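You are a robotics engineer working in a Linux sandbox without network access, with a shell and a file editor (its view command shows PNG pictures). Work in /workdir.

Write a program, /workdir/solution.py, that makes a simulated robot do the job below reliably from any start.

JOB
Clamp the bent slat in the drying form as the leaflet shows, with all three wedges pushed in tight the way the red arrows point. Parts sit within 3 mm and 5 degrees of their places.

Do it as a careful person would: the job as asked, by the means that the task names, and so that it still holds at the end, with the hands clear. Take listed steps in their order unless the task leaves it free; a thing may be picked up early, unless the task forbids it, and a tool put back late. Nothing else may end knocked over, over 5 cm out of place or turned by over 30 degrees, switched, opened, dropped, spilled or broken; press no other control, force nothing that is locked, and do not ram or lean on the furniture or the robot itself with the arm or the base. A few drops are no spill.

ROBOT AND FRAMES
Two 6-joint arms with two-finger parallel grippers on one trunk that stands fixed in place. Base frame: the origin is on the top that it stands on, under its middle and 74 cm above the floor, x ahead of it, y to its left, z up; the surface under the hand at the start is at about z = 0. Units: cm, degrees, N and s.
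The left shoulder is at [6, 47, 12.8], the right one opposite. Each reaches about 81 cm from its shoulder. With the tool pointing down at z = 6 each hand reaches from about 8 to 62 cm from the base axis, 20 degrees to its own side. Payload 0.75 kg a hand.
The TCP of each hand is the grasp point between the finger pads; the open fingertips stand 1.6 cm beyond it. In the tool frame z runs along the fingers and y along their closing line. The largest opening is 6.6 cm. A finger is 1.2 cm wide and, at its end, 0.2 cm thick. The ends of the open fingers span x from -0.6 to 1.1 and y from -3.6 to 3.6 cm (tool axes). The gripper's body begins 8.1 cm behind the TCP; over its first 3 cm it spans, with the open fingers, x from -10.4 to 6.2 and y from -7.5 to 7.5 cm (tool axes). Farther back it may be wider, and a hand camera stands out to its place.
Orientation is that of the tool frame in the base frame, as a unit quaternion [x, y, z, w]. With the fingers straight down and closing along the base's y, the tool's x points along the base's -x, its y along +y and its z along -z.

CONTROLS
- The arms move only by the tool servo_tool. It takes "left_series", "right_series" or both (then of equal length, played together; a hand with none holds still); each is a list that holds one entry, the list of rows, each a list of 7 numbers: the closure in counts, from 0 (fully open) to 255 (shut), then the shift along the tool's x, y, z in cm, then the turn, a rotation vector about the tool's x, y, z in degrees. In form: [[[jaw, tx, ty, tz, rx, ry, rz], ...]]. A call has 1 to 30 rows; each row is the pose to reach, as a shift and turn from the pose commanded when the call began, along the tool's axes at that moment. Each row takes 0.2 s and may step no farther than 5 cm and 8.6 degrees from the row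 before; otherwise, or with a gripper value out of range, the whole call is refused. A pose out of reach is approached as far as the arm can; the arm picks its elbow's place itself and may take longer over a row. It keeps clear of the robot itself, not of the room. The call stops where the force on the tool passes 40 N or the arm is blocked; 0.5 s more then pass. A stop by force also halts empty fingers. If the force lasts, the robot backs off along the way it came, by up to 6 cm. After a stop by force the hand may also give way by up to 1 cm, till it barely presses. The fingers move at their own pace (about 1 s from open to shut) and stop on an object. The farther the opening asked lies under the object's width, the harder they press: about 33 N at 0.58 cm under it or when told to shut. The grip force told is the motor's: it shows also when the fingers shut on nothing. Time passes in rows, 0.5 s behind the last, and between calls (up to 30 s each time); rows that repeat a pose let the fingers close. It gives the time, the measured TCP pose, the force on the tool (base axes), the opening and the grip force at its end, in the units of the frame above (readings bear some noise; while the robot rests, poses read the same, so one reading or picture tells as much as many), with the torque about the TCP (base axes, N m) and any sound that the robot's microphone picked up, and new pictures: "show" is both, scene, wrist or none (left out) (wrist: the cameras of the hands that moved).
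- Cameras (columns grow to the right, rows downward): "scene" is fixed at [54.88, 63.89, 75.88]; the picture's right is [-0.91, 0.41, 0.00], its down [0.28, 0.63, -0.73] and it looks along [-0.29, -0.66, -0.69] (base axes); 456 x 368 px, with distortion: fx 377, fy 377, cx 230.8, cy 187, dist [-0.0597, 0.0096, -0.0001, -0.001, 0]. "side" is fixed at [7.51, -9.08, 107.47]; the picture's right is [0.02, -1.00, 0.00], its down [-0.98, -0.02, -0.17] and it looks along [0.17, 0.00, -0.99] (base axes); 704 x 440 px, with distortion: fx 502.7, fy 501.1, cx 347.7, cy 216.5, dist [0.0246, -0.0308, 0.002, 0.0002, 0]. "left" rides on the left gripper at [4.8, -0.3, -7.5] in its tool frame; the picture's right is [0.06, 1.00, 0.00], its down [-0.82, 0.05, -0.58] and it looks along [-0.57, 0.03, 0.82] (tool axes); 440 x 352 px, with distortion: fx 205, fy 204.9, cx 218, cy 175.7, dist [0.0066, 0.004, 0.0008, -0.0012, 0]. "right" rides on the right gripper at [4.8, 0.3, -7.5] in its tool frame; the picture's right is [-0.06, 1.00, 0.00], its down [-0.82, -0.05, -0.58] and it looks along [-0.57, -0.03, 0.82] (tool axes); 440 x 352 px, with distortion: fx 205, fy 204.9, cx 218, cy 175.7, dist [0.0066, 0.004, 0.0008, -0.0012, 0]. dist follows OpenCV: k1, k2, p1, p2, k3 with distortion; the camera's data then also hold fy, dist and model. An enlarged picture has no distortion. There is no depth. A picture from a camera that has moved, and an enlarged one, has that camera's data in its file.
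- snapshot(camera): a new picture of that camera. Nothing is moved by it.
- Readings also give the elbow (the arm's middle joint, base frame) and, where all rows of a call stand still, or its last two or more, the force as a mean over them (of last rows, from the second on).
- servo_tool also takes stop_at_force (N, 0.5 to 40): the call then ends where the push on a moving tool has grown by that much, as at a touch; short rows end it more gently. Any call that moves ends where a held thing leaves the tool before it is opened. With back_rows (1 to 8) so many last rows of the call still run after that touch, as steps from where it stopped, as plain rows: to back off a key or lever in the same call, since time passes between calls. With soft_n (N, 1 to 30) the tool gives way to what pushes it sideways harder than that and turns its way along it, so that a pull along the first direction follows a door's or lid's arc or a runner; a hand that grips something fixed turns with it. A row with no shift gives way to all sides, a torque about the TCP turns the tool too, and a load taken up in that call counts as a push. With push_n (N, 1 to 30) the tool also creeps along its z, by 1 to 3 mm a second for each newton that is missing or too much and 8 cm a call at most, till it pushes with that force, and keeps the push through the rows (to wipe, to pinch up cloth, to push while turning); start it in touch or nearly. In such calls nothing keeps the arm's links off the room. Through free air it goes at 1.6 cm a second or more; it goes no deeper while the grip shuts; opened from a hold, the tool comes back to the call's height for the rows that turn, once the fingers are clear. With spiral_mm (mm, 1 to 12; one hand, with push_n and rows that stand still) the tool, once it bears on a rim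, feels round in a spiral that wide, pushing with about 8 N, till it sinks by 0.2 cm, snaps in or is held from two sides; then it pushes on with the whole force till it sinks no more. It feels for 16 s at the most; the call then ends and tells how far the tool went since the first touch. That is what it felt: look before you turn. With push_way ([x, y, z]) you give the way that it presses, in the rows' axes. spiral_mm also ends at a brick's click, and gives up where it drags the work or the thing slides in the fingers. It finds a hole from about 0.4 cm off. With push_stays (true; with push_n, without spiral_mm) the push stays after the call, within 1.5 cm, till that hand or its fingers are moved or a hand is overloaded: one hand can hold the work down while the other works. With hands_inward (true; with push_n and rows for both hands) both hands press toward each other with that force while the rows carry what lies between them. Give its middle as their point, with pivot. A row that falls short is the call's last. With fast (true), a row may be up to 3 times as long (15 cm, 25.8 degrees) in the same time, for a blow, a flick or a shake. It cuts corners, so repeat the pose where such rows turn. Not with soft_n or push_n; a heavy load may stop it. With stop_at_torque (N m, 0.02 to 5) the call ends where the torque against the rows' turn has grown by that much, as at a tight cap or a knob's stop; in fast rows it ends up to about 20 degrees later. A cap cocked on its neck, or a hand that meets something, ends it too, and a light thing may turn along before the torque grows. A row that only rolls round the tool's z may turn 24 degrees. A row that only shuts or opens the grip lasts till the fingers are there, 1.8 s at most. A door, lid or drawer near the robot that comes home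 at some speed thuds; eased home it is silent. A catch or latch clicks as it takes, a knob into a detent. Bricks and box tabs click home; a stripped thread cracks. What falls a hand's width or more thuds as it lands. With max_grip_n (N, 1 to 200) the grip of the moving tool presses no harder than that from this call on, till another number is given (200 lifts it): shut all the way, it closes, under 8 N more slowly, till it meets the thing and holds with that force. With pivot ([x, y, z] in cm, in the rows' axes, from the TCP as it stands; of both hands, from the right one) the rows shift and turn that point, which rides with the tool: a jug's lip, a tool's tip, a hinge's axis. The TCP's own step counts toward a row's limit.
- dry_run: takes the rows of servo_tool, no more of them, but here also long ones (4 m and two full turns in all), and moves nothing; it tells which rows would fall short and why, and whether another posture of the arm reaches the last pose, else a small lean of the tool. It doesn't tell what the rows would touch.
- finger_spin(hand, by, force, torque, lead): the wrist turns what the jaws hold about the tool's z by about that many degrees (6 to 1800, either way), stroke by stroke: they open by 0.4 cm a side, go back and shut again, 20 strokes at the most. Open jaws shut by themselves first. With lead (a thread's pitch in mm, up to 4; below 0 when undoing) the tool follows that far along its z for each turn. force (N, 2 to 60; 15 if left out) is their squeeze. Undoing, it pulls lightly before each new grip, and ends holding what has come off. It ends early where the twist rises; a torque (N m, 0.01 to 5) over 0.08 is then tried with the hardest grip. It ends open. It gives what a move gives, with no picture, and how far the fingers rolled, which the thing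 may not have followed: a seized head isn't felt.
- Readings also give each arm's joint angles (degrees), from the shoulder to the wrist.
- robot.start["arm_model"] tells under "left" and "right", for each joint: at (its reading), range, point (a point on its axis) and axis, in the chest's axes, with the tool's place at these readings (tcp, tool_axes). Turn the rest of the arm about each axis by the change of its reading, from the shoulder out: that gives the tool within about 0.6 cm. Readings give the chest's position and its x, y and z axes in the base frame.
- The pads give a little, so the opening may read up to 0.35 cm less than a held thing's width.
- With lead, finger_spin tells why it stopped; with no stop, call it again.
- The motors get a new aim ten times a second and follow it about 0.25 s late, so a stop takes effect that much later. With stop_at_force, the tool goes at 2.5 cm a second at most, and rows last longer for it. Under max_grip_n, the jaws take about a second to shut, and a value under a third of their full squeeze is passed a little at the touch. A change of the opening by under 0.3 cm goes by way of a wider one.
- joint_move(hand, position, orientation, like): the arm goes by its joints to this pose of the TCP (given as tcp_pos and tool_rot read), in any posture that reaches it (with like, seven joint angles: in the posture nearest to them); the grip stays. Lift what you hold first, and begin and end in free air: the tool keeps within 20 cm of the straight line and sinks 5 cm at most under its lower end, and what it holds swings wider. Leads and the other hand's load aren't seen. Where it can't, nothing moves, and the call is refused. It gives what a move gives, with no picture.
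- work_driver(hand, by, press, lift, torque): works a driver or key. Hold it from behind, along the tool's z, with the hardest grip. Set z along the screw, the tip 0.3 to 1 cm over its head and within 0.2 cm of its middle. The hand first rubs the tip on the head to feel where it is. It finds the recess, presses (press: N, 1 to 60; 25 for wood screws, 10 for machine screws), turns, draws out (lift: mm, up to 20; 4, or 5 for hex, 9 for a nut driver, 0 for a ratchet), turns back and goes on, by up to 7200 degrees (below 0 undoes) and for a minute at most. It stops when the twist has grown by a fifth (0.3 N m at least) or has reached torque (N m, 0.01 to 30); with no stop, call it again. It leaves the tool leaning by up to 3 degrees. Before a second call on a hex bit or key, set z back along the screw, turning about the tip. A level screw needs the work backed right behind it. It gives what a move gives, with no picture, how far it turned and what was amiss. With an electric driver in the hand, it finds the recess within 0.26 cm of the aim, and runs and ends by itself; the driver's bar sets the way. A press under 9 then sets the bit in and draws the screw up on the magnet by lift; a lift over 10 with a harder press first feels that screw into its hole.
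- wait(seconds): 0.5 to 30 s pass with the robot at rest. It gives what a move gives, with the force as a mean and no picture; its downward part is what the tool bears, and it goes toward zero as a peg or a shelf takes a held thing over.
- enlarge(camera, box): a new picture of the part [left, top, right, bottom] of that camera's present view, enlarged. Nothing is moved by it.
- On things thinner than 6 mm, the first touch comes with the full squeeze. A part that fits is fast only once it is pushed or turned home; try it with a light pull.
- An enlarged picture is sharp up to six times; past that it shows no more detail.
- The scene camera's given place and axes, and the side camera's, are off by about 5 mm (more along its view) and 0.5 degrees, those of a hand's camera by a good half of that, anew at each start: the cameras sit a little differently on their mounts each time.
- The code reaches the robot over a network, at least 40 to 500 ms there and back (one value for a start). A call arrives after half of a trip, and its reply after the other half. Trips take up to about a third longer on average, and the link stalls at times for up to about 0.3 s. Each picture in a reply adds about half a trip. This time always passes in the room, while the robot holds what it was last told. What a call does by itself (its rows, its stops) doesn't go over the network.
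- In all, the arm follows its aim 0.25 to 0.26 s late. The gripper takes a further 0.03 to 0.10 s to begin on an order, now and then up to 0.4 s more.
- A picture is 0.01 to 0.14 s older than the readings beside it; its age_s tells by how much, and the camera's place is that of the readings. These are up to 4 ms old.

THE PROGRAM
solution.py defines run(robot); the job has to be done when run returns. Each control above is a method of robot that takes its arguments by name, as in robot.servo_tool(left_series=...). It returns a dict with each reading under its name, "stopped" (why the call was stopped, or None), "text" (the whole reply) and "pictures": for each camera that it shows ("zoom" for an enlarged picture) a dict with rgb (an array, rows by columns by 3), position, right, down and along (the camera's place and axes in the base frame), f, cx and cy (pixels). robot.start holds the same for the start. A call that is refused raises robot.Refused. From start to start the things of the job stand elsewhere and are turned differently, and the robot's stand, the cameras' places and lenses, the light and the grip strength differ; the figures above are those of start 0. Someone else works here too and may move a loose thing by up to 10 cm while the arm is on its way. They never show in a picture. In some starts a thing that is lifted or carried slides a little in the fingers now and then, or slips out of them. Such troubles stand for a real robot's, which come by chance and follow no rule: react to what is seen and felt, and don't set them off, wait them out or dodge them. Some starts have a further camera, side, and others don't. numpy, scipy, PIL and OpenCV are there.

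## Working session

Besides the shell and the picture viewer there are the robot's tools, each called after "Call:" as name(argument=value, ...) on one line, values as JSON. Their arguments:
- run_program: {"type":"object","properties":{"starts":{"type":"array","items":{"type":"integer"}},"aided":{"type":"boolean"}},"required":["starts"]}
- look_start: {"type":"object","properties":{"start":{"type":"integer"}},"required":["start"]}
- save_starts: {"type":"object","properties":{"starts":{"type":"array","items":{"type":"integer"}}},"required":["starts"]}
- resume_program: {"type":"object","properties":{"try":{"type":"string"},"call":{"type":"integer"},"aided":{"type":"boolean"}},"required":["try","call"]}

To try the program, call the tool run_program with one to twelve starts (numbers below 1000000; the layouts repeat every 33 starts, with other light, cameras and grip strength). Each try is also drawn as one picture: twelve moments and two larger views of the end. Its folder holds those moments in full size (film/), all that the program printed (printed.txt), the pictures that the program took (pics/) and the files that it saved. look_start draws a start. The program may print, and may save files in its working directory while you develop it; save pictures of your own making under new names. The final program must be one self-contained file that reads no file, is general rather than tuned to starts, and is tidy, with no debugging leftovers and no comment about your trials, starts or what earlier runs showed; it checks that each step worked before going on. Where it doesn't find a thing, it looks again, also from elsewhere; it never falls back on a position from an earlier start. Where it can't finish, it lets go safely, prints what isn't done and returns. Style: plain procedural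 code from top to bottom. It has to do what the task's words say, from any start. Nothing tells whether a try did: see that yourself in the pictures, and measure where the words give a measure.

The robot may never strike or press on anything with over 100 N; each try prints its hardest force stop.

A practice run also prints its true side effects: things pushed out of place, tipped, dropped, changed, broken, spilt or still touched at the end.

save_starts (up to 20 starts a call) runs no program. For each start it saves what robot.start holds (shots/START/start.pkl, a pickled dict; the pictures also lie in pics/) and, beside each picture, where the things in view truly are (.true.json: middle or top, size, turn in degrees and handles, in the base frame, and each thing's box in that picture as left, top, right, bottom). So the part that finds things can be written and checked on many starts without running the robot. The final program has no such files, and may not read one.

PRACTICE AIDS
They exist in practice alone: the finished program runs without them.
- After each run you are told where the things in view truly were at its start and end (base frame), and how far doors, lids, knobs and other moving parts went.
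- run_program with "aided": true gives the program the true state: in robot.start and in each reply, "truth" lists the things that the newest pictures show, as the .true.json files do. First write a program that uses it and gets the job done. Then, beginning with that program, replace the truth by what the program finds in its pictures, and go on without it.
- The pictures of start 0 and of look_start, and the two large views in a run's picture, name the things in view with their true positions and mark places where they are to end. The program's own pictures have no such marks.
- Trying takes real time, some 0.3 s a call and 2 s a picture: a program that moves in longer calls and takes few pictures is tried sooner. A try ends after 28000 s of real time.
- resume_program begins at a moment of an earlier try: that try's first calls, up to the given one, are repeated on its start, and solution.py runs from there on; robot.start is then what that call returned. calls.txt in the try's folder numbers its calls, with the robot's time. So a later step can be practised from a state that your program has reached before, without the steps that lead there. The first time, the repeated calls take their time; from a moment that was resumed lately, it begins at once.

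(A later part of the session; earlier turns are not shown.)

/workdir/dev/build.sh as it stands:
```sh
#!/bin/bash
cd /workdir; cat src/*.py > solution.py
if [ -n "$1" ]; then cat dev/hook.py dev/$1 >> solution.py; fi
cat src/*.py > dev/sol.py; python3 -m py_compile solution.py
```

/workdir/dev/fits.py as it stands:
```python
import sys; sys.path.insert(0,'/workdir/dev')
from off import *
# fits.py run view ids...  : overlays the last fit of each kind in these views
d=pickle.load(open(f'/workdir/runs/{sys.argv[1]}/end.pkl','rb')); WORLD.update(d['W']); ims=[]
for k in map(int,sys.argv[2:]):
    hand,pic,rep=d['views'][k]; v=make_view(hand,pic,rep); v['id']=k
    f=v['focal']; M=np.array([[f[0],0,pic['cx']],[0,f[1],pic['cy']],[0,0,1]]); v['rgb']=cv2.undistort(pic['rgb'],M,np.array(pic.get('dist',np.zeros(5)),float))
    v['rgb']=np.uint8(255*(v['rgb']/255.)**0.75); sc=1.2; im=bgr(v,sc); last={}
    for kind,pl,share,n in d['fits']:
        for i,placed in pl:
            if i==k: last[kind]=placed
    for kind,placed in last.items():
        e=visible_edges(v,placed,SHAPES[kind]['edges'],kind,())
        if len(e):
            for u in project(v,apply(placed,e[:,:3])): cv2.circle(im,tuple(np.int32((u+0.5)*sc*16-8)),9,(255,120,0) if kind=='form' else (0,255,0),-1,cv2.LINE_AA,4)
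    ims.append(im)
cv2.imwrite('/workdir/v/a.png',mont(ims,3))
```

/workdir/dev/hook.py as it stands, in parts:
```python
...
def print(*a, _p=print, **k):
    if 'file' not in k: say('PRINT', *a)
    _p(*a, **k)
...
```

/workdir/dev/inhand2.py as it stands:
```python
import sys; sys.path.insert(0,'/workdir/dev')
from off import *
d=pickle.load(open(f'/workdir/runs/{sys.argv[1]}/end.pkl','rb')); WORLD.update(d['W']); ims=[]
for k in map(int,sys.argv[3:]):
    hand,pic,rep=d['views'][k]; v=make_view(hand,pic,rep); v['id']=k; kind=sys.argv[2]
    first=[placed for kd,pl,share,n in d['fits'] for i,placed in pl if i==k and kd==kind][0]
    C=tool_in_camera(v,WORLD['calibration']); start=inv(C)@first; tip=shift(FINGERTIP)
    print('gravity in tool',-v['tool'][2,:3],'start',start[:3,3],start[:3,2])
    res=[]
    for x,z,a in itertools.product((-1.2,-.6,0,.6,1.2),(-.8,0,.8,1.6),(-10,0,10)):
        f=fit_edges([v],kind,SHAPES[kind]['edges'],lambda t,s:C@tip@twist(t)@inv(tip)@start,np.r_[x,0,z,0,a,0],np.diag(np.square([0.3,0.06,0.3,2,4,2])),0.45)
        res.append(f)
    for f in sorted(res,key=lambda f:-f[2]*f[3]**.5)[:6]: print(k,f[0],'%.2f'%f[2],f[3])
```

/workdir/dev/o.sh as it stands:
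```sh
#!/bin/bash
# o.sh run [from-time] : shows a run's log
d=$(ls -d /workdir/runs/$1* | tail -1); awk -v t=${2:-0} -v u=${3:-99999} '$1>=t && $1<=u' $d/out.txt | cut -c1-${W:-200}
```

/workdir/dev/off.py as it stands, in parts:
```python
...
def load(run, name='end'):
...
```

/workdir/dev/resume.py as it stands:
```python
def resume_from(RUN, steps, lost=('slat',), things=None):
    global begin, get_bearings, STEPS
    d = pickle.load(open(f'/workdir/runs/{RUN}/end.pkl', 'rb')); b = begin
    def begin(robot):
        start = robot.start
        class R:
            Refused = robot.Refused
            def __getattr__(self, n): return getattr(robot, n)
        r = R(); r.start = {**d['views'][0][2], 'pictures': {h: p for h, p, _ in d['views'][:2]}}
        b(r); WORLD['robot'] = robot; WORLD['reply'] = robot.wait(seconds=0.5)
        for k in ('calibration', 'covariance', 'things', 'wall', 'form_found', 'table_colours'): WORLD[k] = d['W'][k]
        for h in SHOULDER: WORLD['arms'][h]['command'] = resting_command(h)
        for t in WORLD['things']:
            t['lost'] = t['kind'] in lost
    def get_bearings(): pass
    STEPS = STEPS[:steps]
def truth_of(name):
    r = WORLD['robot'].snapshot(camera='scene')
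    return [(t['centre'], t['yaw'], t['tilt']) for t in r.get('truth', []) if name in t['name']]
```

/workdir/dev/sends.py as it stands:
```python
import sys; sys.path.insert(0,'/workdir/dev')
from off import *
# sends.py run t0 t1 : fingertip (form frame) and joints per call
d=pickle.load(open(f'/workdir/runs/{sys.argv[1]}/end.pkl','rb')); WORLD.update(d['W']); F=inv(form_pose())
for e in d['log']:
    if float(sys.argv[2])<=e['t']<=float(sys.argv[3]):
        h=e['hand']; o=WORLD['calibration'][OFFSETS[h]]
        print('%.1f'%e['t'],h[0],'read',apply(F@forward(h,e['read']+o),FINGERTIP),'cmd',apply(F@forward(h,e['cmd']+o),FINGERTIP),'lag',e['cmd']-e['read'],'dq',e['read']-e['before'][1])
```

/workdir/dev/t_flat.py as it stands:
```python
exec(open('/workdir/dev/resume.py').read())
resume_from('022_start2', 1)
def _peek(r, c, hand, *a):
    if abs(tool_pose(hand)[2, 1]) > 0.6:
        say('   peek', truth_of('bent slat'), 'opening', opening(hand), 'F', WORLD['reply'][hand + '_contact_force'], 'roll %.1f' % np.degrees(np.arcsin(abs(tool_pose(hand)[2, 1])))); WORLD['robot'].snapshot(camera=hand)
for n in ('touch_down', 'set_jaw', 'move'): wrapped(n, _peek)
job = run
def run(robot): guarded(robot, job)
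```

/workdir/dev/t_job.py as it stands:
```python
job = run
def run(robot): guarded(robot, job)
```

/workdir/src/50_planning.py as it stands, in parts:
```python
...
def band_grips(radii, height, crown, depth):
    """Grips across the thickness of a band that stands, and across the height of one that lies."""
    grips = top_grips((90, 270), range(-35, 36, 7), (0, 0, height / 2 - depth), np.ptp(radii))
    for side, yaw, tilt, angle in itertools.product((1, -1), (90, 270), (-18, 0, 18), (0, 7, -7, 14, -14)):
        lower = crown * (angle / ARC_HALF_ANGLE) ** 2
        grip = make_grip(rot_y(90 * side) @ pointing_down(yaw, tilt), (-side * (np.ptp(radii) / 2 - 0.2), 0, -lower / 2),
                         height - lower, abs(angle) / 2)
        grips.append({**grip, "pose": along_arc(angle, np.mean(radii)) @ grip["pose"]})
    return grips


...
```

```bash
cd /workdir && W=210 dev/o.sh 026_start2 | head -40
```

```text
 193.4   search slat [2, 3] ['[ 31.2  -10.16   3.33] yaw 120.5 tilt 89.5 t0.47'] cpu 1.3
 193.4 STEP slat None
 193.4   plan slat [ 31.2  -10.16   3.33] cost inf None None True cpu 1.5
 193.4   plan slat [ 31.2  -10.16   3.33] cost 9.0 right 27 False cpu 3.2
 193.4  PICK slat right [31.18 -9.77  4.46] yaw -87.3 tilt 1.1 -> [15.81 14.33  3.  ] yaw -150.0 tilt 61.0
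 207.3    lies slat True v[4] share 0.56 n 48 change [ 0.32 -0.26 -0.12 -0.12  0.03 -0.18]
 210.6    lies slat True v[5] share 0.88 n 72 change [ 0.29 -0.67  0.05 -0.09  0.25  0.02]
 219.3     feel right beyond 0 left [-0.08 -0.02  0.1 ] F [0.7, 0.8, 2.1]
 222.2  pick slat True opening 5.09
 231.6    in hand v[6] share 1.00 n 78 change [-0.36  0.05  0.44 -0.46  0.26  0.58] opening 5.09
 231.6    form v[6] share 0.00 n 0 [0. 0. 0. 0. 0. 0.]
 233.2    peek [([15.4, 14.1, 7.5], -151.0, 29)] opening 5.09 F [3.5, 6.2, -4.1] roll 60.4
 235.0    peek [([15.4, 14.1, 4.9], -150.0, 29)] opening 5.09 F [-0.3, 0.9, 1.6] roll 60.3
 239.8     feel right beyond 0.25 left [-0.04 -0.01 -0.06] F [-2.7, -5.5, 2.8]
 239.8    peek [([15.3, 14.1, 3.3], -151.0, 29)] opening 5.09 F [-2.7, -5.5, 2.8] roll 60.7
 239.8  let go right [-0.04 -0.04 -0.05 -0.23  0.11 -0.02] F [-2.7, -5.5, 2.8]
 242.2    peek [([15.9, 13.1, 2.6], -151.0, 0)] opening 5.62 F [-0.9, 0.4, 0.2] roll 60.5
 246.8    peek [([15.9, 13.1, 2.6], -151.0, 0)] opening 5.61 F [1.5, 6.0, -3.5] roll 61.0
 248.7   plan slat [15.   15.    2.47] cost 4.9 left 12 True cpu 1.0
 248.7  PICK slat left [15.34 15.2   3.25] yaw 30.0 tilt 28.0 -> [ 33.24 -11.     6.  ] yaw 90.2 tilt 28.0
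 262.3    lies slat True v[7] share 0.99 n 104 change [ 0.72  0.02  0.03 -0.27 -0.2  -0.71]
 265.6    lies slat True v[8] share 1.00 n 79 change [-0.04 -0.06  0.03  0.22  0.07  0.32]
 271.8     feel left beyond 0 left [-0.02 -0.   -0.05] F [0.7, 0.1, 2.0]
 274.9  pick slat True opening 1.13
 279.2    in hand v[9] share 1.00 n 42 change [-0.08  0.04 -0.07  2.01 -0.66 -0.2 ] opening 1.13
 279.2    form v[9] share 1.00 n 57 [ 0.27 -0.06  0.14  0.01 -0.02  0.05]
 286.6     feel left beyond 0.25 left [ 0.08 -0.11  0.07] F [-0.4, -0.7, 6.0]
 286.6  let go left [ 0.36 -0.18  0.21 -0.48 -0.21  0.26] F [-0.4, -0.7, 6.0]
 300.8    form v[10] share 0.90 n 304 [ 0.07 -0.05 -0.02 -0.08 -0.03 -0.08]
 300.8    lies slat True v[10] share 0.94 n 158 change [ 0.13  0.14  0.07 -0.03 -0.02  0.8 ]
 300.8  ERROR slat None [-1.87  0.14  0.07 -0.03 -0.02  0.8 ]
 300.8  push slat right [ 32.02 -11.26   5.47] yaw -179.8 tilt 25.0 length 1.87
 305.1    form v[11] share 0.87 n 160 [ 0.16 -0.21  0.   -0.29  0.02 -0.16]
 305.1    lies slat True v[11] share 0.91 n 181 change [-0.03 -0.01  0.09  0.07  0.26  0.04]
 305.1  still there True
 314.6     feel right beyond 0 left [ 0.02 -0.    0.02] F [-0.6, 0.7, 2.1]
 329.4  PUSHED slat from 0.00 to 2.17 went 1.934
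 329.4   creep 0.20>0.24 0.20>0.18 0.14>-0.01 0.15>0.01 0.15>-0.00 0.15>0.03 0.13>0.00
 333.2    form v[12] share 0.91 n 202 [ 0.06 -0.12 -0.03 -0.27 -0.05 -0.07]
 333.2    lies slat True v[12] share 0.96 n 191 change [-0.02  0.2   0.03  0.08  0.27 -0.33]
```

View /workdir/runs/026_start2/film.png

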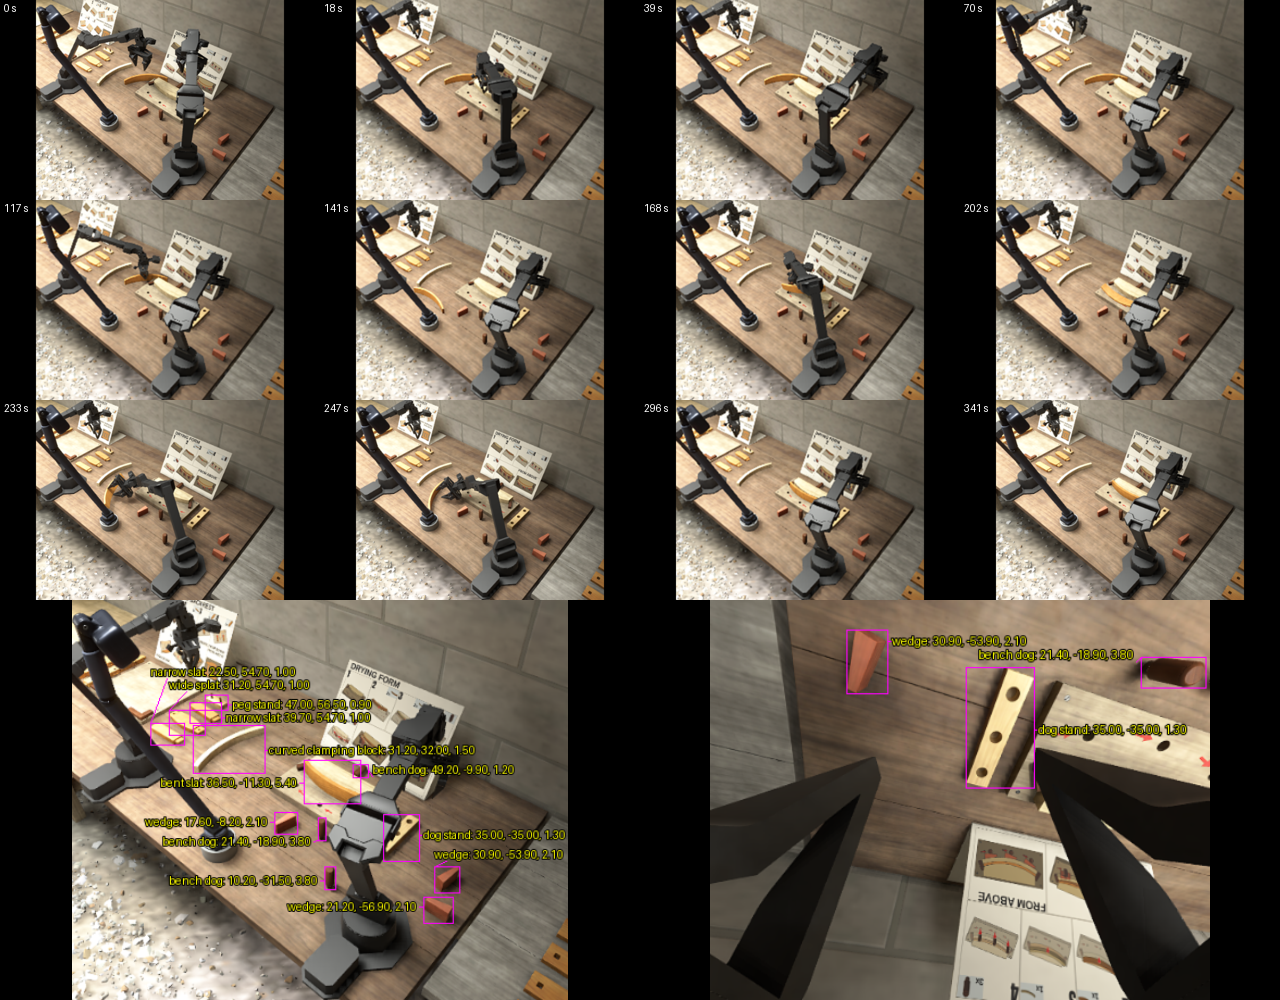

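```bash
cd /workdir && sed -i 's/^                         height - lower, abs(angle) \/ 2)/                         height - lower + 0.2, abs(angle) \/ 2)/' src/50_planning.py && dev/build.sh t_job.py
```

```text
(no output)
```

Call:
run_program(starts=[15,16,17,18,19,11,7,2], aided=true)

```text
start 15: the program ran to its end; ended at 983 s after 611 calls; force stops 0; side effects: none; picture: runs/027_start15/film.png
truly, at the start (base frame, cm): bent slat middle [43.9, 13.6, 2.6], turned -67.0 degrees; curved clamping block middle [29.5, 34.8, 1.5], turned 179.0 degrees; bench dog middle [39.5, -45.6, 3.8], turned -143.0 degrees; wedge middle [22.5, -27.4, 2.1], turned -157.0 degrees; bench dog middle [28.5, -46.0, 3.8], turned -24.0 degrees; wedge middle [48.0, -25.1, 2.1], turned 110.0 degrees; bench dog middle [47.5, -14.7, 3.8], turned 138.0 degrees; wedge middle [30.7, -53.0, 2.1], turned -43.0 degrees; round peg middle [47.0, 54.0, 2.3], turned -90.0 degrees; narrow slat middle [39.7, 54.7, 1.0], turned -3.0 degrees; wide splat middle [31.2, 54.7, 1.0], turned -1.0 degrees; round peg middle [47.0, 59.0, 2.3], turned -90.0 degrees; peg stand middle [47.0, 56.5, 0.9], turned -90.0 degrees; dog stand middle [35.0, -35.0, 1.3], turned -90.0 degrees; narrow slat middle [22.5, 54.7, 1.0], turned 2.0 degrees
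truly, at the end (base frame, cm): bent slat middle [36.5, -11.7, 5.4], turned -90.0 degrees; curved clamping block middle [35.0, -11.4, 4.3], turned -90.0 degrees; bench dog middle [29.3, -11.2, 4.6], turned 79.0 degrees; wedge middle [33.1, -0.7, 4.9], turned -114.0 degrees; bench dog middle [31.1, 0.0, 4.6], turned -56.0 degrees; wedge middle [33.0, -21.9, 4.9], turned -78.0 degrees; bench dog middle [31.0, -22.5, 4.6], turned 103.0 degrees; wedge middle [31.4, -11.3, 4.9], turned -96.0 degrees; dog stand middle [35.0, -35.0, 1.3], turned -90.0 degrees; wide splat middle [31.2, 54.7, 1.0], turned -1.0 degrees; narrow slat middle [22.5, 54.7, 1.0], turned 2.0 degrees; narrow slat middle [39.7, 54.7, 1.0], turned -3.0 degrees; peg stand middle [47.0, 56.5, 0.9], turned -90.0 degrees
the slat is clamped

start 16: the program ran to its end; ended at 913 s after 435 calls; force stops 0; side effects: none; picture: runs/027_start16/film.png
truly, at the start (base frame, cm): bent slat middle [25.4, 15.2, 2.6], turned -166.0 degrees; curved clamping block middle [27.7, 30.8, 1.5], turned -19.0 degrees; bench dog middle [20.9, -50.5, 3.8], turned 88.0 degrees; wedge middle [55.4, -39.3, 2.1], turned 2.0 degrees; bench dog middle [34.3, -32.5, 1.2], turned 84.0 degrees; wedge middle [30.5, -46.2, 2.1], turned -97.0 degrees; bench dog middle [49.6, -32.0, 3.8], turned 41.0 degrees; wedge middle [9.2, -29.0, 2.1], turned -68.0 degrees; round peg middle [47.0, 54.0, 2.3], turned -90.0 degrees; narrow slat middle [39.7, 54.7, 1.0], turned -3.0 degrees; dog stand middle [35.4, -35.9, 1.3], turned -98.0 degrees; wide splat middle [31.2, 54.7, 1.0], turned -1.0 degrees; round peg middle [47.0, 59.0, 2.3], turned -90.0 degrees; peg stand middle [47.0, 56.5, 0.9], turned -90.0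 degrees; narrow slat middle [22.5, 54.7, 1.0], turned 2.0 degrees
truly, at the end (base frame, cm): bent slat middle [36.5, -11.3, 5.4], turned -90.0 degrees; curved clamping block middle [35.0, -11.5, 4.3], turned -90.0 degrees; bench dog middle [29.3, -11.2, 4.6], turned 81.0 degrees; wedge middle [55.4, -39.3, 2.1], turned 2.0 degrees; bench dog middle [34.3, -32.5, 1.2], turned 84.0 degrees; wedge middle [30.5, -46.2, 2.1], turned -97.0 degrees; bench dog middle [31.2, -0.1, 4.6], turned 32.0 degrees; wedge middle [9.2, -29.0, 2.1], turned -68.0 degrees; dog stand middle [35.4, -35.9, 1.3], turned -98.0 degrees; wide splat middle [31.2, 54.7, 1.0], turned -1.0 degrees; narrow slat middle [22.5, 54.7, 1.0], turned 2.0 degrees; narrow slat middle [39.7, 54.7, 1.0], turned -3.0 degrees; round peg middle [47.0, 54.0, 2.3], turned -90.0 degrees; peg stand middle [47.0, 56.5, 0.9], turned -90.0 degrees; round peg middle [47.0, 59.0, 2.3], turned -90.0 degrees
trouble: there is no way to grip the dog and bring it to its place
trouble: there is no way to grip the dog and bring it to its place
trouble: there is no way to grip the dog and bring it to its place
trouble: the dog isn't seen at its place
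trouble: the dog isn't seen at its place
trouble: there is no way to grip the dog and bring it to its place
not done: dog 3, wedge 1, wedge 2, wedge 3

start 17: the program ran to its end; ended at 990 s after 541 calls; force stops 0; side effects: none; picture: runs/027_start17/film.png
truly, at the start (base frame, cm): bent slat middle [30.4, 24.6, 2.6], turned 10.0 degrees; curved clamping block middle [40.2, 41.7, 1.5], turned -178.0 degrees; bench dog middle [19.9, -9.6, 3.8], turned 14.0 degrees; wedge middle [21.1, -39.5, 2.1], turned -84.0 degrees; bench dog middle [48.3, -31.1, 3.8], turned 36.0 degrees; wedge middle [57.0, -32.9, 2.1], turned -31.0 degrees; bench dog middle [38.7, -35.1, 3.8], turned -75.0 degrees; wedge middle [27.3, -37.2, 2.1], turned 64.0 degrees; dog stand middle [35.0, -25.0, 1.3], turned -90.0 degrees; leaflet middle [59.7, 3.8, 13.3], turned -95.0 degrees
truly, at the end (base frame, cm): bent slat middle [36.5, -1.5, 5.4], turned -90.0 degrees; curved clamping block middle [35.0, -1.5, 4.3], turned -90.0 degrees; bench dog middle [31.1, 10.0, 4.6], turned 77.0 degrees; wedge middle [33.0, -11.9, 4.9], turned -77.0 degrees; bench dog middle [31.0, -12.5, 4.6], turned -59.0 degrees; wedge middle [31.4, -1.3, 4.9], turned -95.0 degrees; bench dog middle [29.3, -1.2, 4.6], turned -168.0 degrees; wedge middle [33.1, 9.2, 4.9], turned -114.0 degrees; dog stand middle [35.0, -25.0, 1.3], turned -90.0 degrees; wide splat middle [31.2, 64.7, 1.0], turned -1.0 degrees; narrow slat middle [22.5, 64.7, 1.0], turned 2.0 degrees; narrow slat middle [39.7, 64.7, 1.0], turned -3.0 degrees; round peg middle [47.0, 64.0, 2.3], turned -90.0 degrees; peg stand middle [47.0, 66.5, 0.9], turned -90.0 degrees; round peg middle [47.0, 69.0, 2.3], turned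 -90.0 degrees
the slat is clamped

start 18: the program ran to its end; ended at 1190 s after 708 calls; force stops 0; side effects: none; picture: runs/027_start18/film.png
truly, at the start (base frame, cm): bent slat middle [33.6, 18.9, 2.6], turned -168.0 degrees; curved clamping block middle [42.9, 36.3, 1.5], turned -176.0 degrees; bench dog middle [32.0, -42.7, 3.8], turned -153.0 degrees; wedge middle [8.9, -23.7, 2.1], turned -80.0 degrees; bench dog middle [49.4, -38.6, 3.8], turned -152.0 degrees; wedge middle [20.0, -15.4, 2.1], turned 38.0 degrees; bench dog middle [46.2, -31.7, 3.8], turned 108.0 degrees; wedge middle [51.3, -29.3, 2.1], turned 86.0 degrees; dog stand middle [35.0, -25.0, 1.3], turned -90.0 degrees; leaflet middle [60.8, -2.5, 13.3], turned -93.0 degrees
truly, at the end (base frame, cm): bent slat middle [36.5, -1.4, 5.4], turned -90.0 degrees; curved clamping block middle [35.0, -1.6, 4.3], turned -90.0 degrees; bench dog middle [29.3, -1.3, 4.6], turned 121.0 degrees; wedge middle [33.1, 9.3, 4.9], turned -114.0 degrees; bench dog middle [31.1, 9.9, 4.6], turned 178.0 degrees; wedge middle [31.4, -1.4, 4.9], turned -96.0 degrees; bench dog middle [30.9, -12.4, 4.6], turned -10.0 degrees; wedge middle [33.0, -11.9, 4.9], turned -78.0 degrees; dog stand middle [35.0, -25.0, 1.3], turned -90.0 degrees; wide splat middle [31.2, 64.7, 1.0], turned -1.0 degrees; narrow slat middle [22.5, 64.7, 1.0], turned 2.0 degrees; narrow slat middle [39.7, 64.7, 1.0], turned -3.0 degrees; peg stand middle [47.0, 66.5, 0.9], turned -90.0 degrees
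the slat is clamped

start 19: the program ran to its end; ended at 890 s after 559 calls; force stops 0; side effects: none; picture: runs/027_start19/film.png
truly, at the start (base frame, cm): bent slat middle [25.5, 25.5, 2.6], turned -180.0 degrees; curved clamping block middle [50.9, 42.6, 1.5], turned -22.0 degrees; bench dog middle [46.7, -37.4, 3.8], turned 8.0 degrees; wedge middle [42.5, -41.4, 2.1], turned -90.0 degrees; bench dog middle [47.6, 1.7, 3.8], turned -172.0 degrees; wedge middle [25.1, -42.1, 2.1], turned 165.0 degrees; bench dog middle [52.9, -30.7, 3.8], turned 70.0 degrees; wedge middle [18.1, -27.4, 2.1], turned 32.0 degrees; dog stand middle [35.0, -25.0, 1.3], turned -90.0 degrees; leaflet middle [62.7, -1.5, 13.3], turned -90.0 degrees
truly, at the end (base frame, cm): bent slat middle [36.5, -1.7, 5.4], turned -90.0 degrees; curved clamping block middle [35.0, -1.4, 4.3], turned -90.0 degrees; bench dog middle [29.3, -1.2, 4.6], turned -55.0 degrees; wedge middle [33.1, 9.2, 4.9], turned -114.0 degrees; bench dog middle [31.1, 10.0, 4.6], turned -122.0 degrees; wedge middle [31.4, -1.3, 4.9], turned -95.0 degrees; bench dog middle [31.0, -12.5, 4.6], turned 34.0 degrees; wedge middle [33.0, -11.9, 4.9], turned -78.0 degrees; dog stand middle [35.0, -25.0, 1.3], turned -90.0 degrees; wide splat middle [31.2, 64.7, 1.0], turned -1.0 degrees; narrow slat middle [22.5, 64.7, 1.0], turned 2.0 degrees; narrow slat middle [39.7, 64.7, 1.0], turned -3.0 degrees; round peg middle [47.0, 64.0, 2.3], turned -90.0 degrees; peg stand middle [47.0, 66.5, 0.9], turned -90.0 degrees; round peg middle [47.0, 69.0, 2.3], turned -90.0 degrees
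the slat is clamped

start 11: the program ran to its end; ended at 1058 s after 640 calls; force stops 0; side effects: none; picture: runs/027_start11/film.png
truly, at the start (base frame, cm): bent slat middle [35.8, 23.0, 2.6], turned 177.0 degrees; curved clamping block middle [31.9, 35.7, 1.5], turned -176.0 degrees; bench dog middle [45.8, -35.7, 3.8], turned -110.0 degrees; wedge middle [-1.1, -10.9, 2.1], turned 122.0 degrees; bench dog middle [42.4, -29.6, 3.8], turned 98.0 degrees; wedge middle [28.7, -35.4, 2.1], turned -4.0 degrees; bench dog middle [37.3, -37.4, 3.8], turned -72.0 degrees; wedge middle [20.1, -38.1, 2.1], turned 167.0 degrees; dog stand middle [25.0, -25.0, 1.3], turned -90.0 degrees; round peg middle [37.0, 64.0, 2.3], turned -90.0 degrees; peg stand middle [37.0, 66.5, 0.9], turned -90.0 degrees; narrow slat middle [29.7, 64.7, 1.0], turned -3.0 degrees; round peg middle [37.0, 69.0, 2.3], turned -90.0 degrees; wide splat middle [21.2, 64.7, 1.0], turned -1.0 degrees; leaflet middle [48.3, -4.3, 13.3], turned -83.0 degrees
truly, at the end (base frame, cm): bent slat middle [26.5, -1.7, 5.4], turned -90.0 degrees; curved clamping block middle [25.0, -1.6, 4.3], turned -90.0 degrees; bench dog middle [19.3, -1.2, 4.6], turned -164.0 degrees; wedge middle [21.4, -1.3, 4.9], turned -96.0 degrees; bench dog middle [21.0, -12.4, 4.6], turned 27.0 degrees; wedge middle [23.1, 9.3, 4.9], turned -114.0 degrees; bench dog middle [21.1, 10.0, 4.6], turned -34.0 degrees; wedge middle [23.0, -11.9, 4.9], turned -78.0 degrees; dog stand middle [25.0, -25.0, 1.3], turned -90.0 degrees; round peg middle [37.0, 64.0, 2.3], turned -90.0 degrees; narrow slat middle [29.7, 64.7, 1.0], turned -3.0 degrees; wide splat middle [21.2, 64.7, 1.0], turned -1.0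 degrees; peg stand middle [37.0, 66.5, 0.9], turned -90.0 degrees
the slat is clamped

start 7: the program ran to its end; ended at 1234 s after 718 calls; force stops 0; side effects: none; picture: runs/027_start7/film.png
truly, at the start (base frame, cm): bent slat middle [36.0, 22.5, 2.6], turned -173.0 degrees; curved clamping block middle [43.6, 38.8, 1.5], turned -17.0 degrees; bench dog middle [24.5, -15.8, 3.8], turned -104.0 degrees; wedge middle [37.9, -42.3, 2.1], turned 67.0 degrees; bench dog middle [48.6, -4.6, 3.8], turned -50.0 degrees; wedge middle [18.5, -25.0, 2.1], turned -156.0 degrees; bench dog middle [19.1, -11.2, 3.8], turned -174.0 degrees; wedge middle [28.3, -37.3, 2.1], turned 153.0 degrees; dog stand middle [35.0, -25.0, 1.3], turned -90.0 degrees; leaflet middle [62.7, -1.5, 13.3], turned -90.0 degrees
truly, at the end (base frame, cm): bent slat middle [36.5, -1.3, 5.4], turned -90.0 degrees; curved clamping block middle [35.0, -1.3, 4.3], turned -90.0 degrees; bench dog middle [29.3, -1.2, 4.6], turned 164.0 degrees; wedge middle [33.0, -11.9, 4.9], turned -78.0 degrees; bench dog middle [31.0, -12.4, 4.6], turned -82.0 degrees; wedge middle [31.4, -1.3, 4.9], turned -96.0 degrees; bench dog middle [31.1, 9.9, 4.6], turned -92.0 degrees; wedge middle [33.1, 9.3, 4.9], turned -114.0 degrees; dog stand middle [35.0, -25.0, 1.3], turned -90.0 degrees; wide splat middle [31.2, 64.7, 1.0], turned -1.0 degrees; narrow slat middle [22.5, 64.7, 1.0], turned 2.0 degrees; narrow slat middle [39.7, 64.7, 1.0], turned -3.0 degrees; round peg middle [47.0, 64.0, 2.3], turned -90.0 degrees; peg stand middle [47.0, 66.5, 0.9], turned -90.0 degrees; round peg middle [47.0, 69.0, 2.3], turned -90.0 degrees
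trouble: the right arm was stopped on its way: stopped in row 7 (right hand): the held thing left the tool; the commanded pose is now the measured one
trouble: the wedge isn't in the fingers as it should be
the part is put down by feel: the wedge isn't in the fingers as it should be
the slat is clamped

start 2: the program ran to its end; ended at 1089 s after 696 calls; force stops 1, the hardest at 44 N; side effects: none; picture: runs/027_start2/film.png
truly, at the start (base frame, cm): bent slat middle [39.9, 10.2, 2.6], turned 135.0 degrees; curved clamping block middle [31.2, 32.0, 1.5], turned 178.0 degrees; bench dog middle [10.2, -31.5, 3.8], turned 96.0 degrees; wedge middle [21.2, -56.9, 2.1], turned -83.0 degrees; bench dog middle [49.2, -9.9, 1.2], turned -89.0 degrees; wedge middle [17.6, -8.2, 2.1], turned -9.0 degrees; bench dog middle [21.4, -18.9, 3.8], turned -94.0 degrees; wedge middle [30.9, -53.9, 2.1], turned 167.0 degrees; dog stand middle [35.0, -35.0, 1.3], turned -90.0 degrees; leaflet middle [62.7, -11.5, 13.3], turned -90.0 degrees
truly, at the end (base frame, cm): bent slat middle [36.5, -11.3, 5.4], turned -90.0 degrees; curved clamping block middle [35.0, -11.5, 4.3], turned -90.0 degrees; bench dog middle [29.3, -11.2, 4.6], turned -100.0 degrees; wedge middle [31.4, -11.3, 4.9], turned -96.0 degrees; bench dog middle [31.0, -22.5, 4.6], turned -10.0 degrees; wedge middle [33.1, -0.8, 4.9], turned -114.0 degrees; bench dog middle [31.1, 0.0, 4.6], turned -168.0 degrees; wedge middle [33.0, -21.9, 4.9], turned -78.0 degrees; dog stand middle [35.0, -35.0, 1.3], turned -90.0 degrees; wide splat middle [31.2, 54.7, 1.0], turned -1.0 degrees; narrow slat middle [22.5, 54.7, 1.0], turned 2.0 degrees; narrow slat middle [39.8, 54.7, 1.0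], turned -3.0 degrees; peg stand middle [47.0, 56.5, 0.9], turned -90.0 degrees
trouble: the slat isn't seen at its place
trouble: the slat comes to rest too high
the slat is clamped
```

```bash
cd /workdir && W=190 dev/o.sh 027_start2 125 420 | cut -c1-190 | head -70
```

```text
 125.7  pick slat True opening 1.14
 129.9    in hand v[23] share 1.00 n 53 change [ 0.03  0.04  0.37  1.98 -0.25 -1.02] opening 1.14
 129.9    form v[23] share 0.51 n 27 [0. 0. 0. 0. 0. 0.]
 138.3     feel left beyond 0.25 left [ 0.11 -0.07  0.01] F [-0.4, 3.2, 14.5]
 138.3  let go left [-0.11  0.08  0.01  0.24  0.09  0.43] F [-0.4, 3.2, 14.5]
 143.4   plan slat [15.   15.    2.48] cost 3.6 right 13 True cpu 0.8
 143.4  PICK slat right [15.   14.8   3.29] yaw -90.0 tilt 21.0 -> [ 33.24 -11.17   6.04] yaw 90.2 tilt 21.0
 154.2    lies slat True v[24] share 0.67 n 72 change [-0.16 -0.59 -0.02 -0.39  0.99  1.69]
 157.9    lies slat True v[25] share 0.91 n 69 change [-0.12 -0.24 -0.1   0.76  0.39  0.84]
 164.9     feel right beyond 0 left [0.06 0.05 0.  ] F [-0.6, -0.6, 2.5]
 168.1  pick slat True opening 1.16
 177.8    in hand v[26] share 1.00 n 40 change [ 0.25 -0.05  0.57 -2.25 -4.1   0.39] opening 1.16
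 177.8    form v[26] share 1.00 n 80 [ 0.1  -0.05  0.   -0.02 -0.05 -0.06]
 185.4     feel right beyond 0.25 left [-0.11  0.06  0.73] F [-4.3, -4.7, 13.3]
 185.4  let go right [-0.    0.02  0.73  0.06 -0.47 -0.15] F [-4.3, -4.7, 13.3]
 197.0    form v[27] share 0.80 n 266 [ 0.06 -0.08 -0.02 -0.03 -0.1  -0.04]
 197.0    lies slat False v[27] share 0.49 n 77 change [0. 0. 0. 0. 0. 0.]
 207.6    form v[28] share 0.76 n 222 [ 0.14 -0.07 -0.06 -0.16 -0.32 -0.03]
 207.6    lies slat False v[28] share 0.46 n 71 change [0. 0. 0. 0. 0. 0.]
 207.6 PRINT trouble: the slat isn't seen at its place
 219.0   search slat [29, 30] ['[31.8  -9.11  3.45] yaw 69.7 tilt 89.6 t0.46'] cpu 1.3
 219.0 STEP slat None
 219.0   plan slat [31.8  -9.11  3.45] cost inf None None True cpu 1.7
 219.0   plan slat [31.8  -9.11  3.45] cost 13.0 left 36 False cpu 3.4
 219.0  PICK slat left [32.18 -1.1   5.3 ] yaw -91.4 tilt 5.2 -> [40.47 51.2   3.3 ] yaw -6.5 tilt 61.1
 237.6    lies slat True v[31] share 0.43 n 25 change [ 0.05 -0.45  0.18 -0.5   0.03 -0.22]
 240.7    lies slat True v[32] share 0.47 n 28 change [ 0.38 -0.44 -0.14  0.27 -0.03 -0.9 ]
 247.8     feel left beyond 0 left [ 0.02 -0.02 -0.22] F [1.2, -2.5, 1.2]
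 251.0  pick slat True opening 4.82
 260.3    in hand v[33] share 1.00 n 47 change [ 0.03 -0.01  0.21  0.25 -0.33 -0.68] opening 4.81
 260.3    form v[33] share 0.51 n 150 [0. 0. 0. 0. 0. 0.]
 265.6     send left {} moved [0.05 0.01 0.08] F [-0.2, -1.1, 3.1] stopped in row 1 (left hand): the force on the tool passed its limit at 44 N (the readings are from after the stop); the co
 267.2     settle left left 0.72 [0.26 0.01 1.08] in 3.4 s
 269.1     feel left beyond 0.25 left [ 0.26 -0.01  2.29] F [-0.5, -0.4, 8.9]
 269.1    in hand v[34] share 1.00 n 48 change [-0.08  0.01  0.01 -0.49  0.84  0.13] opening 4.81
 271.8     feel left beyond 0.25 left [ 0.27 -0.04  2.32] F [-1.8, -0.5, 8.4]
 271.8 PRINT trouble: the slat comes to rest too high
 283.9    in hand v[35] share 1.00 n 47 change [ 0.19 -0.   -0.15 -0.2   0.19 -0.56] opening 4.81
 283.9    form v[35] share 0.90 n 52 [ 0.18 -0.08  0.12  0.07 -0.01  0.06]
 291.3     feel left beyond 0.25 left [ 0.04 -0.01 -0.36] F [2.3, -2.1, 3.3]
 291.3  let go left [-0.22 -0.1  -0.22 -0.   -0.1   0.14] F [2.3, -2.1, 3.3]
 316.6   search slat [36, 37] ['[31.6  -9.57  3.51] yaw -170.8 tilt 88.9 t0.56'] cpu 1.2
 316.6 STEP slat None
 316.6   plan slat [31.6  -9.57  3.51] cost inf None None True cpu 1.8
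 316.6   plan slat [31.6  -9.57  3.51] cost 11.7 right 23 False cpu 4.0
 316.6  PICK slat right [ 31.48 -13.28   4.9 ] yaw -91.9 tilt 11.3 -> [13.57 11.36  3.1 ] yaw -139.6 tilt 61.6
 327.9    lies slat True v[38] share 0.49 n 47 change [ 0.24 -0.78 -0.35 -0.35  0.17  0.42]
 331.4    lies slat True v[39] share 0.92 n 87 change [ 0.19 -0.67 -0.07  0.03  0.49  0.49]
 339.4     feel right beyond 0 left [ 0.01 -0.09  0.01] F [0.6, 0.5, 1.1]
 342.4  pick slat True opening 5.0
 347.5    in hand v[40] share 0.53 n 48 change [ 0.16  0.04  0.08  0.78  6.54 -2.43] opening 4.97
 347.5    form v[40] share 0.00 n 0 [0. 0. 0. 0. 0. 0.]
 357.3     feel right beyond 0.25 left [-0.13  0.21  0.4 ] F [-2.4, -2.0, 6.5]
 357.3  let go right [-0.    0.08  0.53  0.93  0.36 -0.14] F [-2.4, -2.0, 6.5]
 364.9   plan slat [15.   15.    2.48] cost 3.5 right 2 True cpu 1.1
 364.9  PICK slat right [14.87 14.84  3.29] yaw -130.0 tilt 21.0 -> [ 33.24 -11.58   6.04] yaw -89.8 tilt 21.0
 372.4    lies slat True v[41] share 0.97 n 104 change [-0.    0.62  0.04  0.07 -0.48  1.01]
 375.9    lies slat True v[42] share 0.98 n 102 change [ 0.04  0.25 -0.08 -0.32 -0.34 -0.06]
 383.1     feel right beyond 0 left [ 0.07 -0.02 -0.03] F [0.0, 0.4, 1.8]
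 386.3  pick slat True opening 1.13
 390.4    in hand v[43] share 0.93 n 64 change [ 0.02  0.01  0.48 -1.14 -1.14 -2.08] opening 1.12
 390.4    form v[43] share 1.00 n 48 [ 0.32 -0.04  0.05 -0.04 -0.07 -0.18]
 399.4     feel right beyond 0.25 left [0.09 0.01 0.09] F [0.9, -0.8, 2.3]
 399.4  let go right [ 0.4  -0.01  0.14  0.34 -0.44 -0.34] F [0.9, -0.8, 2.3]
 410.0    form v[44] share 0.89 n 267 [ 0.14 -0.08 -0.05 -0.29 -0.35 -0.08]
 410.0    lies slat True v[44] share 0.65 n 100 change [ 0.21  0.56  0.07 -0.13 -0.12 -3.03]
 410.0  ERROR slat None [-1.79  0.56  0.07 -0.13 -0.12 -3.03]
 410.0  push slat right [ 31.6  -10.79   5.38] yaw 0.2 tilt 16.0 length 1.79
 413.4    form v[45] share 0.91 n 157 [ 0.18 -0.07 -0.06 -0.31 -0.22 -0.17]
 413.4    lies slat True v[45] share 0.96 n 134 change [ 0.    0.01  0.04  0.06  0.22 -0.13]
```

```bash
cd /workdir && awk '$2>=176 && $2<=192' runs/027_start2/calls.txt | tr '\n' ';'; python3 dev/sends.py 027_start2 177 192 | cut -c1-175; python3 - <<'E'
import pickle
d=pickle.load(open('/workdir/runs/027_start2/end.pkl','rb'))
for k in (22,23,24,25,26,27):
    r=d['views'][k][2]; print(k,r['time_s'],[(t['centre'],t['yaw'],t['tilt'],t['foot_top_z']) for t in r['truth'] if t['name']=='bent slat'])
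E
```

```text
88 177.8 s servo_tool;89 177.8 s snapshot;90 179.9 s servo_tool;91 181.5 s servo_tool;92 182.5 s servo_tool;93 183.4 s servo_tool;94 184.4 s servo_tool;95 185.4 s servo_tool;96 187.6 s servo_tool;97 190.0 s servo_tool;177.8 r read [-1.87  0.1   9.19] cmd [-1.75  0.15  9.57] lag [-0.06 -0.62  0.17 -0.06 -0.41  0.27] dq [-23.23 -16.59  21.1  -14.06  32.5  160.44]
179.9 r read [-1.78 -0.18  9.3 ] cmd [-1.65 -0.09 11.  ] lag [-0.19 -2.28  0.09  0.26 -0.27 -0.52] dq [-1.82 -2.01  2.46  3.24 -2.62 -1.39]
181.5 r read [-1.81 -0.16  6.49] cmd [-1.71 -0.1   6.65] lag [-0.13 -0.26  0.03  0.13 -0.28 -0.03] dq [-0.12  0.93  3.78  0.37 -5.19 -0.22]
182.5 r read [-1.84 -0.17  6.2 ] cmd [-1.7  -0.03  6.5 ] lag [-0.06 -0.3  -0.2   0.03 -0.17  0.21] dq [-0.    0.31  0.08  0.05 -0.17  0.03]
183.4 r read [-1.79 -0.13  6.  ] cmd [-1.73 -0.08  6.1 ] lag [ 0.02 -0.23  0.13 -0.09 -0.32  0.24] dq [-0.01  0.13  0.15 -0.03 -0.39  0.04]
184.4 r read [-1.86 -0.12  5.94] cmd [-1.78 -0.03  5.75] lag [-0.05  0.02  0.25  0.06 -0.67 -0.08] dq [ 0.17 -0.05  0.21 -0.18 -0.19  0.38]
185.4 r read [-1.93 -0.09  5.79] cmd [-1.7  -0.11  5.39] lag [-0.41  0.25  0.27  0.34 -0.86 -0.39] dq [ 0.12 -0.02  0.3  -0.08 -0.34  0.35]
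187.6 r read [-1.9  -0.08  5.85] cmd [-1.7  -0.11  5.39] lag [-0.41  0.32  0.27  0.37 -0.82 -0.39] dq [-0.   -0.07  0.01 -0.03 -0.05 -0.  ]
190.0 r read [-1.91  1.04 12.43] cmd [-1.75  1.31 13.05] lag [ 0.07 -0.06 -1.22 -0.11  0.45 -0.58] dq [  0.61  -0.55 -11.88   0.27  12.36  -0.86]
22 115.7 [([39.9, 10.2, 2.6], 135.0, 0, [0.0, 5.2])]
23 129.9 [([13.0, 14.4, 6.9], 89.0, 0, [4.3, 9.5])]
24 154.2 [([13.0, 14.3, 2.6], 89.0, 0, [0.0, 5.2])]
25 157.9 [([13.0, 14.3, 2.6], 89.0, 0, [0.0, 5.2])]
26 177.8 [([34.5, -9.8, 9.3], -92.0, 5, [5.5, 13.1])]
27 197.0 [([31.4, -9.6, 5.0], -92.0, 90, [2.8, 7.2])]
```

```bash
cd /workdir && sed -i 's/if i==k: last\[kind\]=placed/if i==k and (kind=="form" or share*n**.5>=top.get(kind,0)): last[kind]=placed; top[kind]=share*n**.5/; s/last={}/last={}; top={}/' dev/fits.py && python3 dev/fits.py 027_start2 24 25 26 && python3 dev/inhand2.py 027_start2 slat 26; awk '$2>=157 && $2<=178' runs/027_start2/calls.txt | tr '\n' ';'
```

```text
gravity in tool [ 0.38 -0.01  0.93] start [ 0.28 -0.03  1.12] [-0.32 -0.02 -0.95]
26 [-1.14 -0.02  0.69 -1.36 -0.98 -2.29] 1.00 41
26 [-0.64 -0.03  0.55 -1.36 -1.4  -1.22] 1.00 41
26 [-0.11 -0.03  0.42 -1.2  -1.86 -0.07] 1.00 41
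26 [-1.33 -0.03  1.05 -1.18 -1.91 -1.84] 0.98 42
26 [ 0.07 -0.03  0.2  -1.15 -1.36  0.02] 1.00 40
26 [ 0.58 -0.03  0.07 -0.87 -1.83  1.04] 1.00 40
76 157.9 s servo_tool;77 158.0 s snapshot;78 159.1 s servo_tool;79 160.0 s servo_tool;80 161.0 s servo_tool;81 162.0 s servo_tool;82 163.0 s servo_tool;83 163.9 s servo_tool;84 164.9 s servo_tool;85 166.5 s servo_tool;86 168.1 s servo_tool;87 175.4 s servo_tool;88 177.8 s servo_tool;89 177.8 s snapshot;
```

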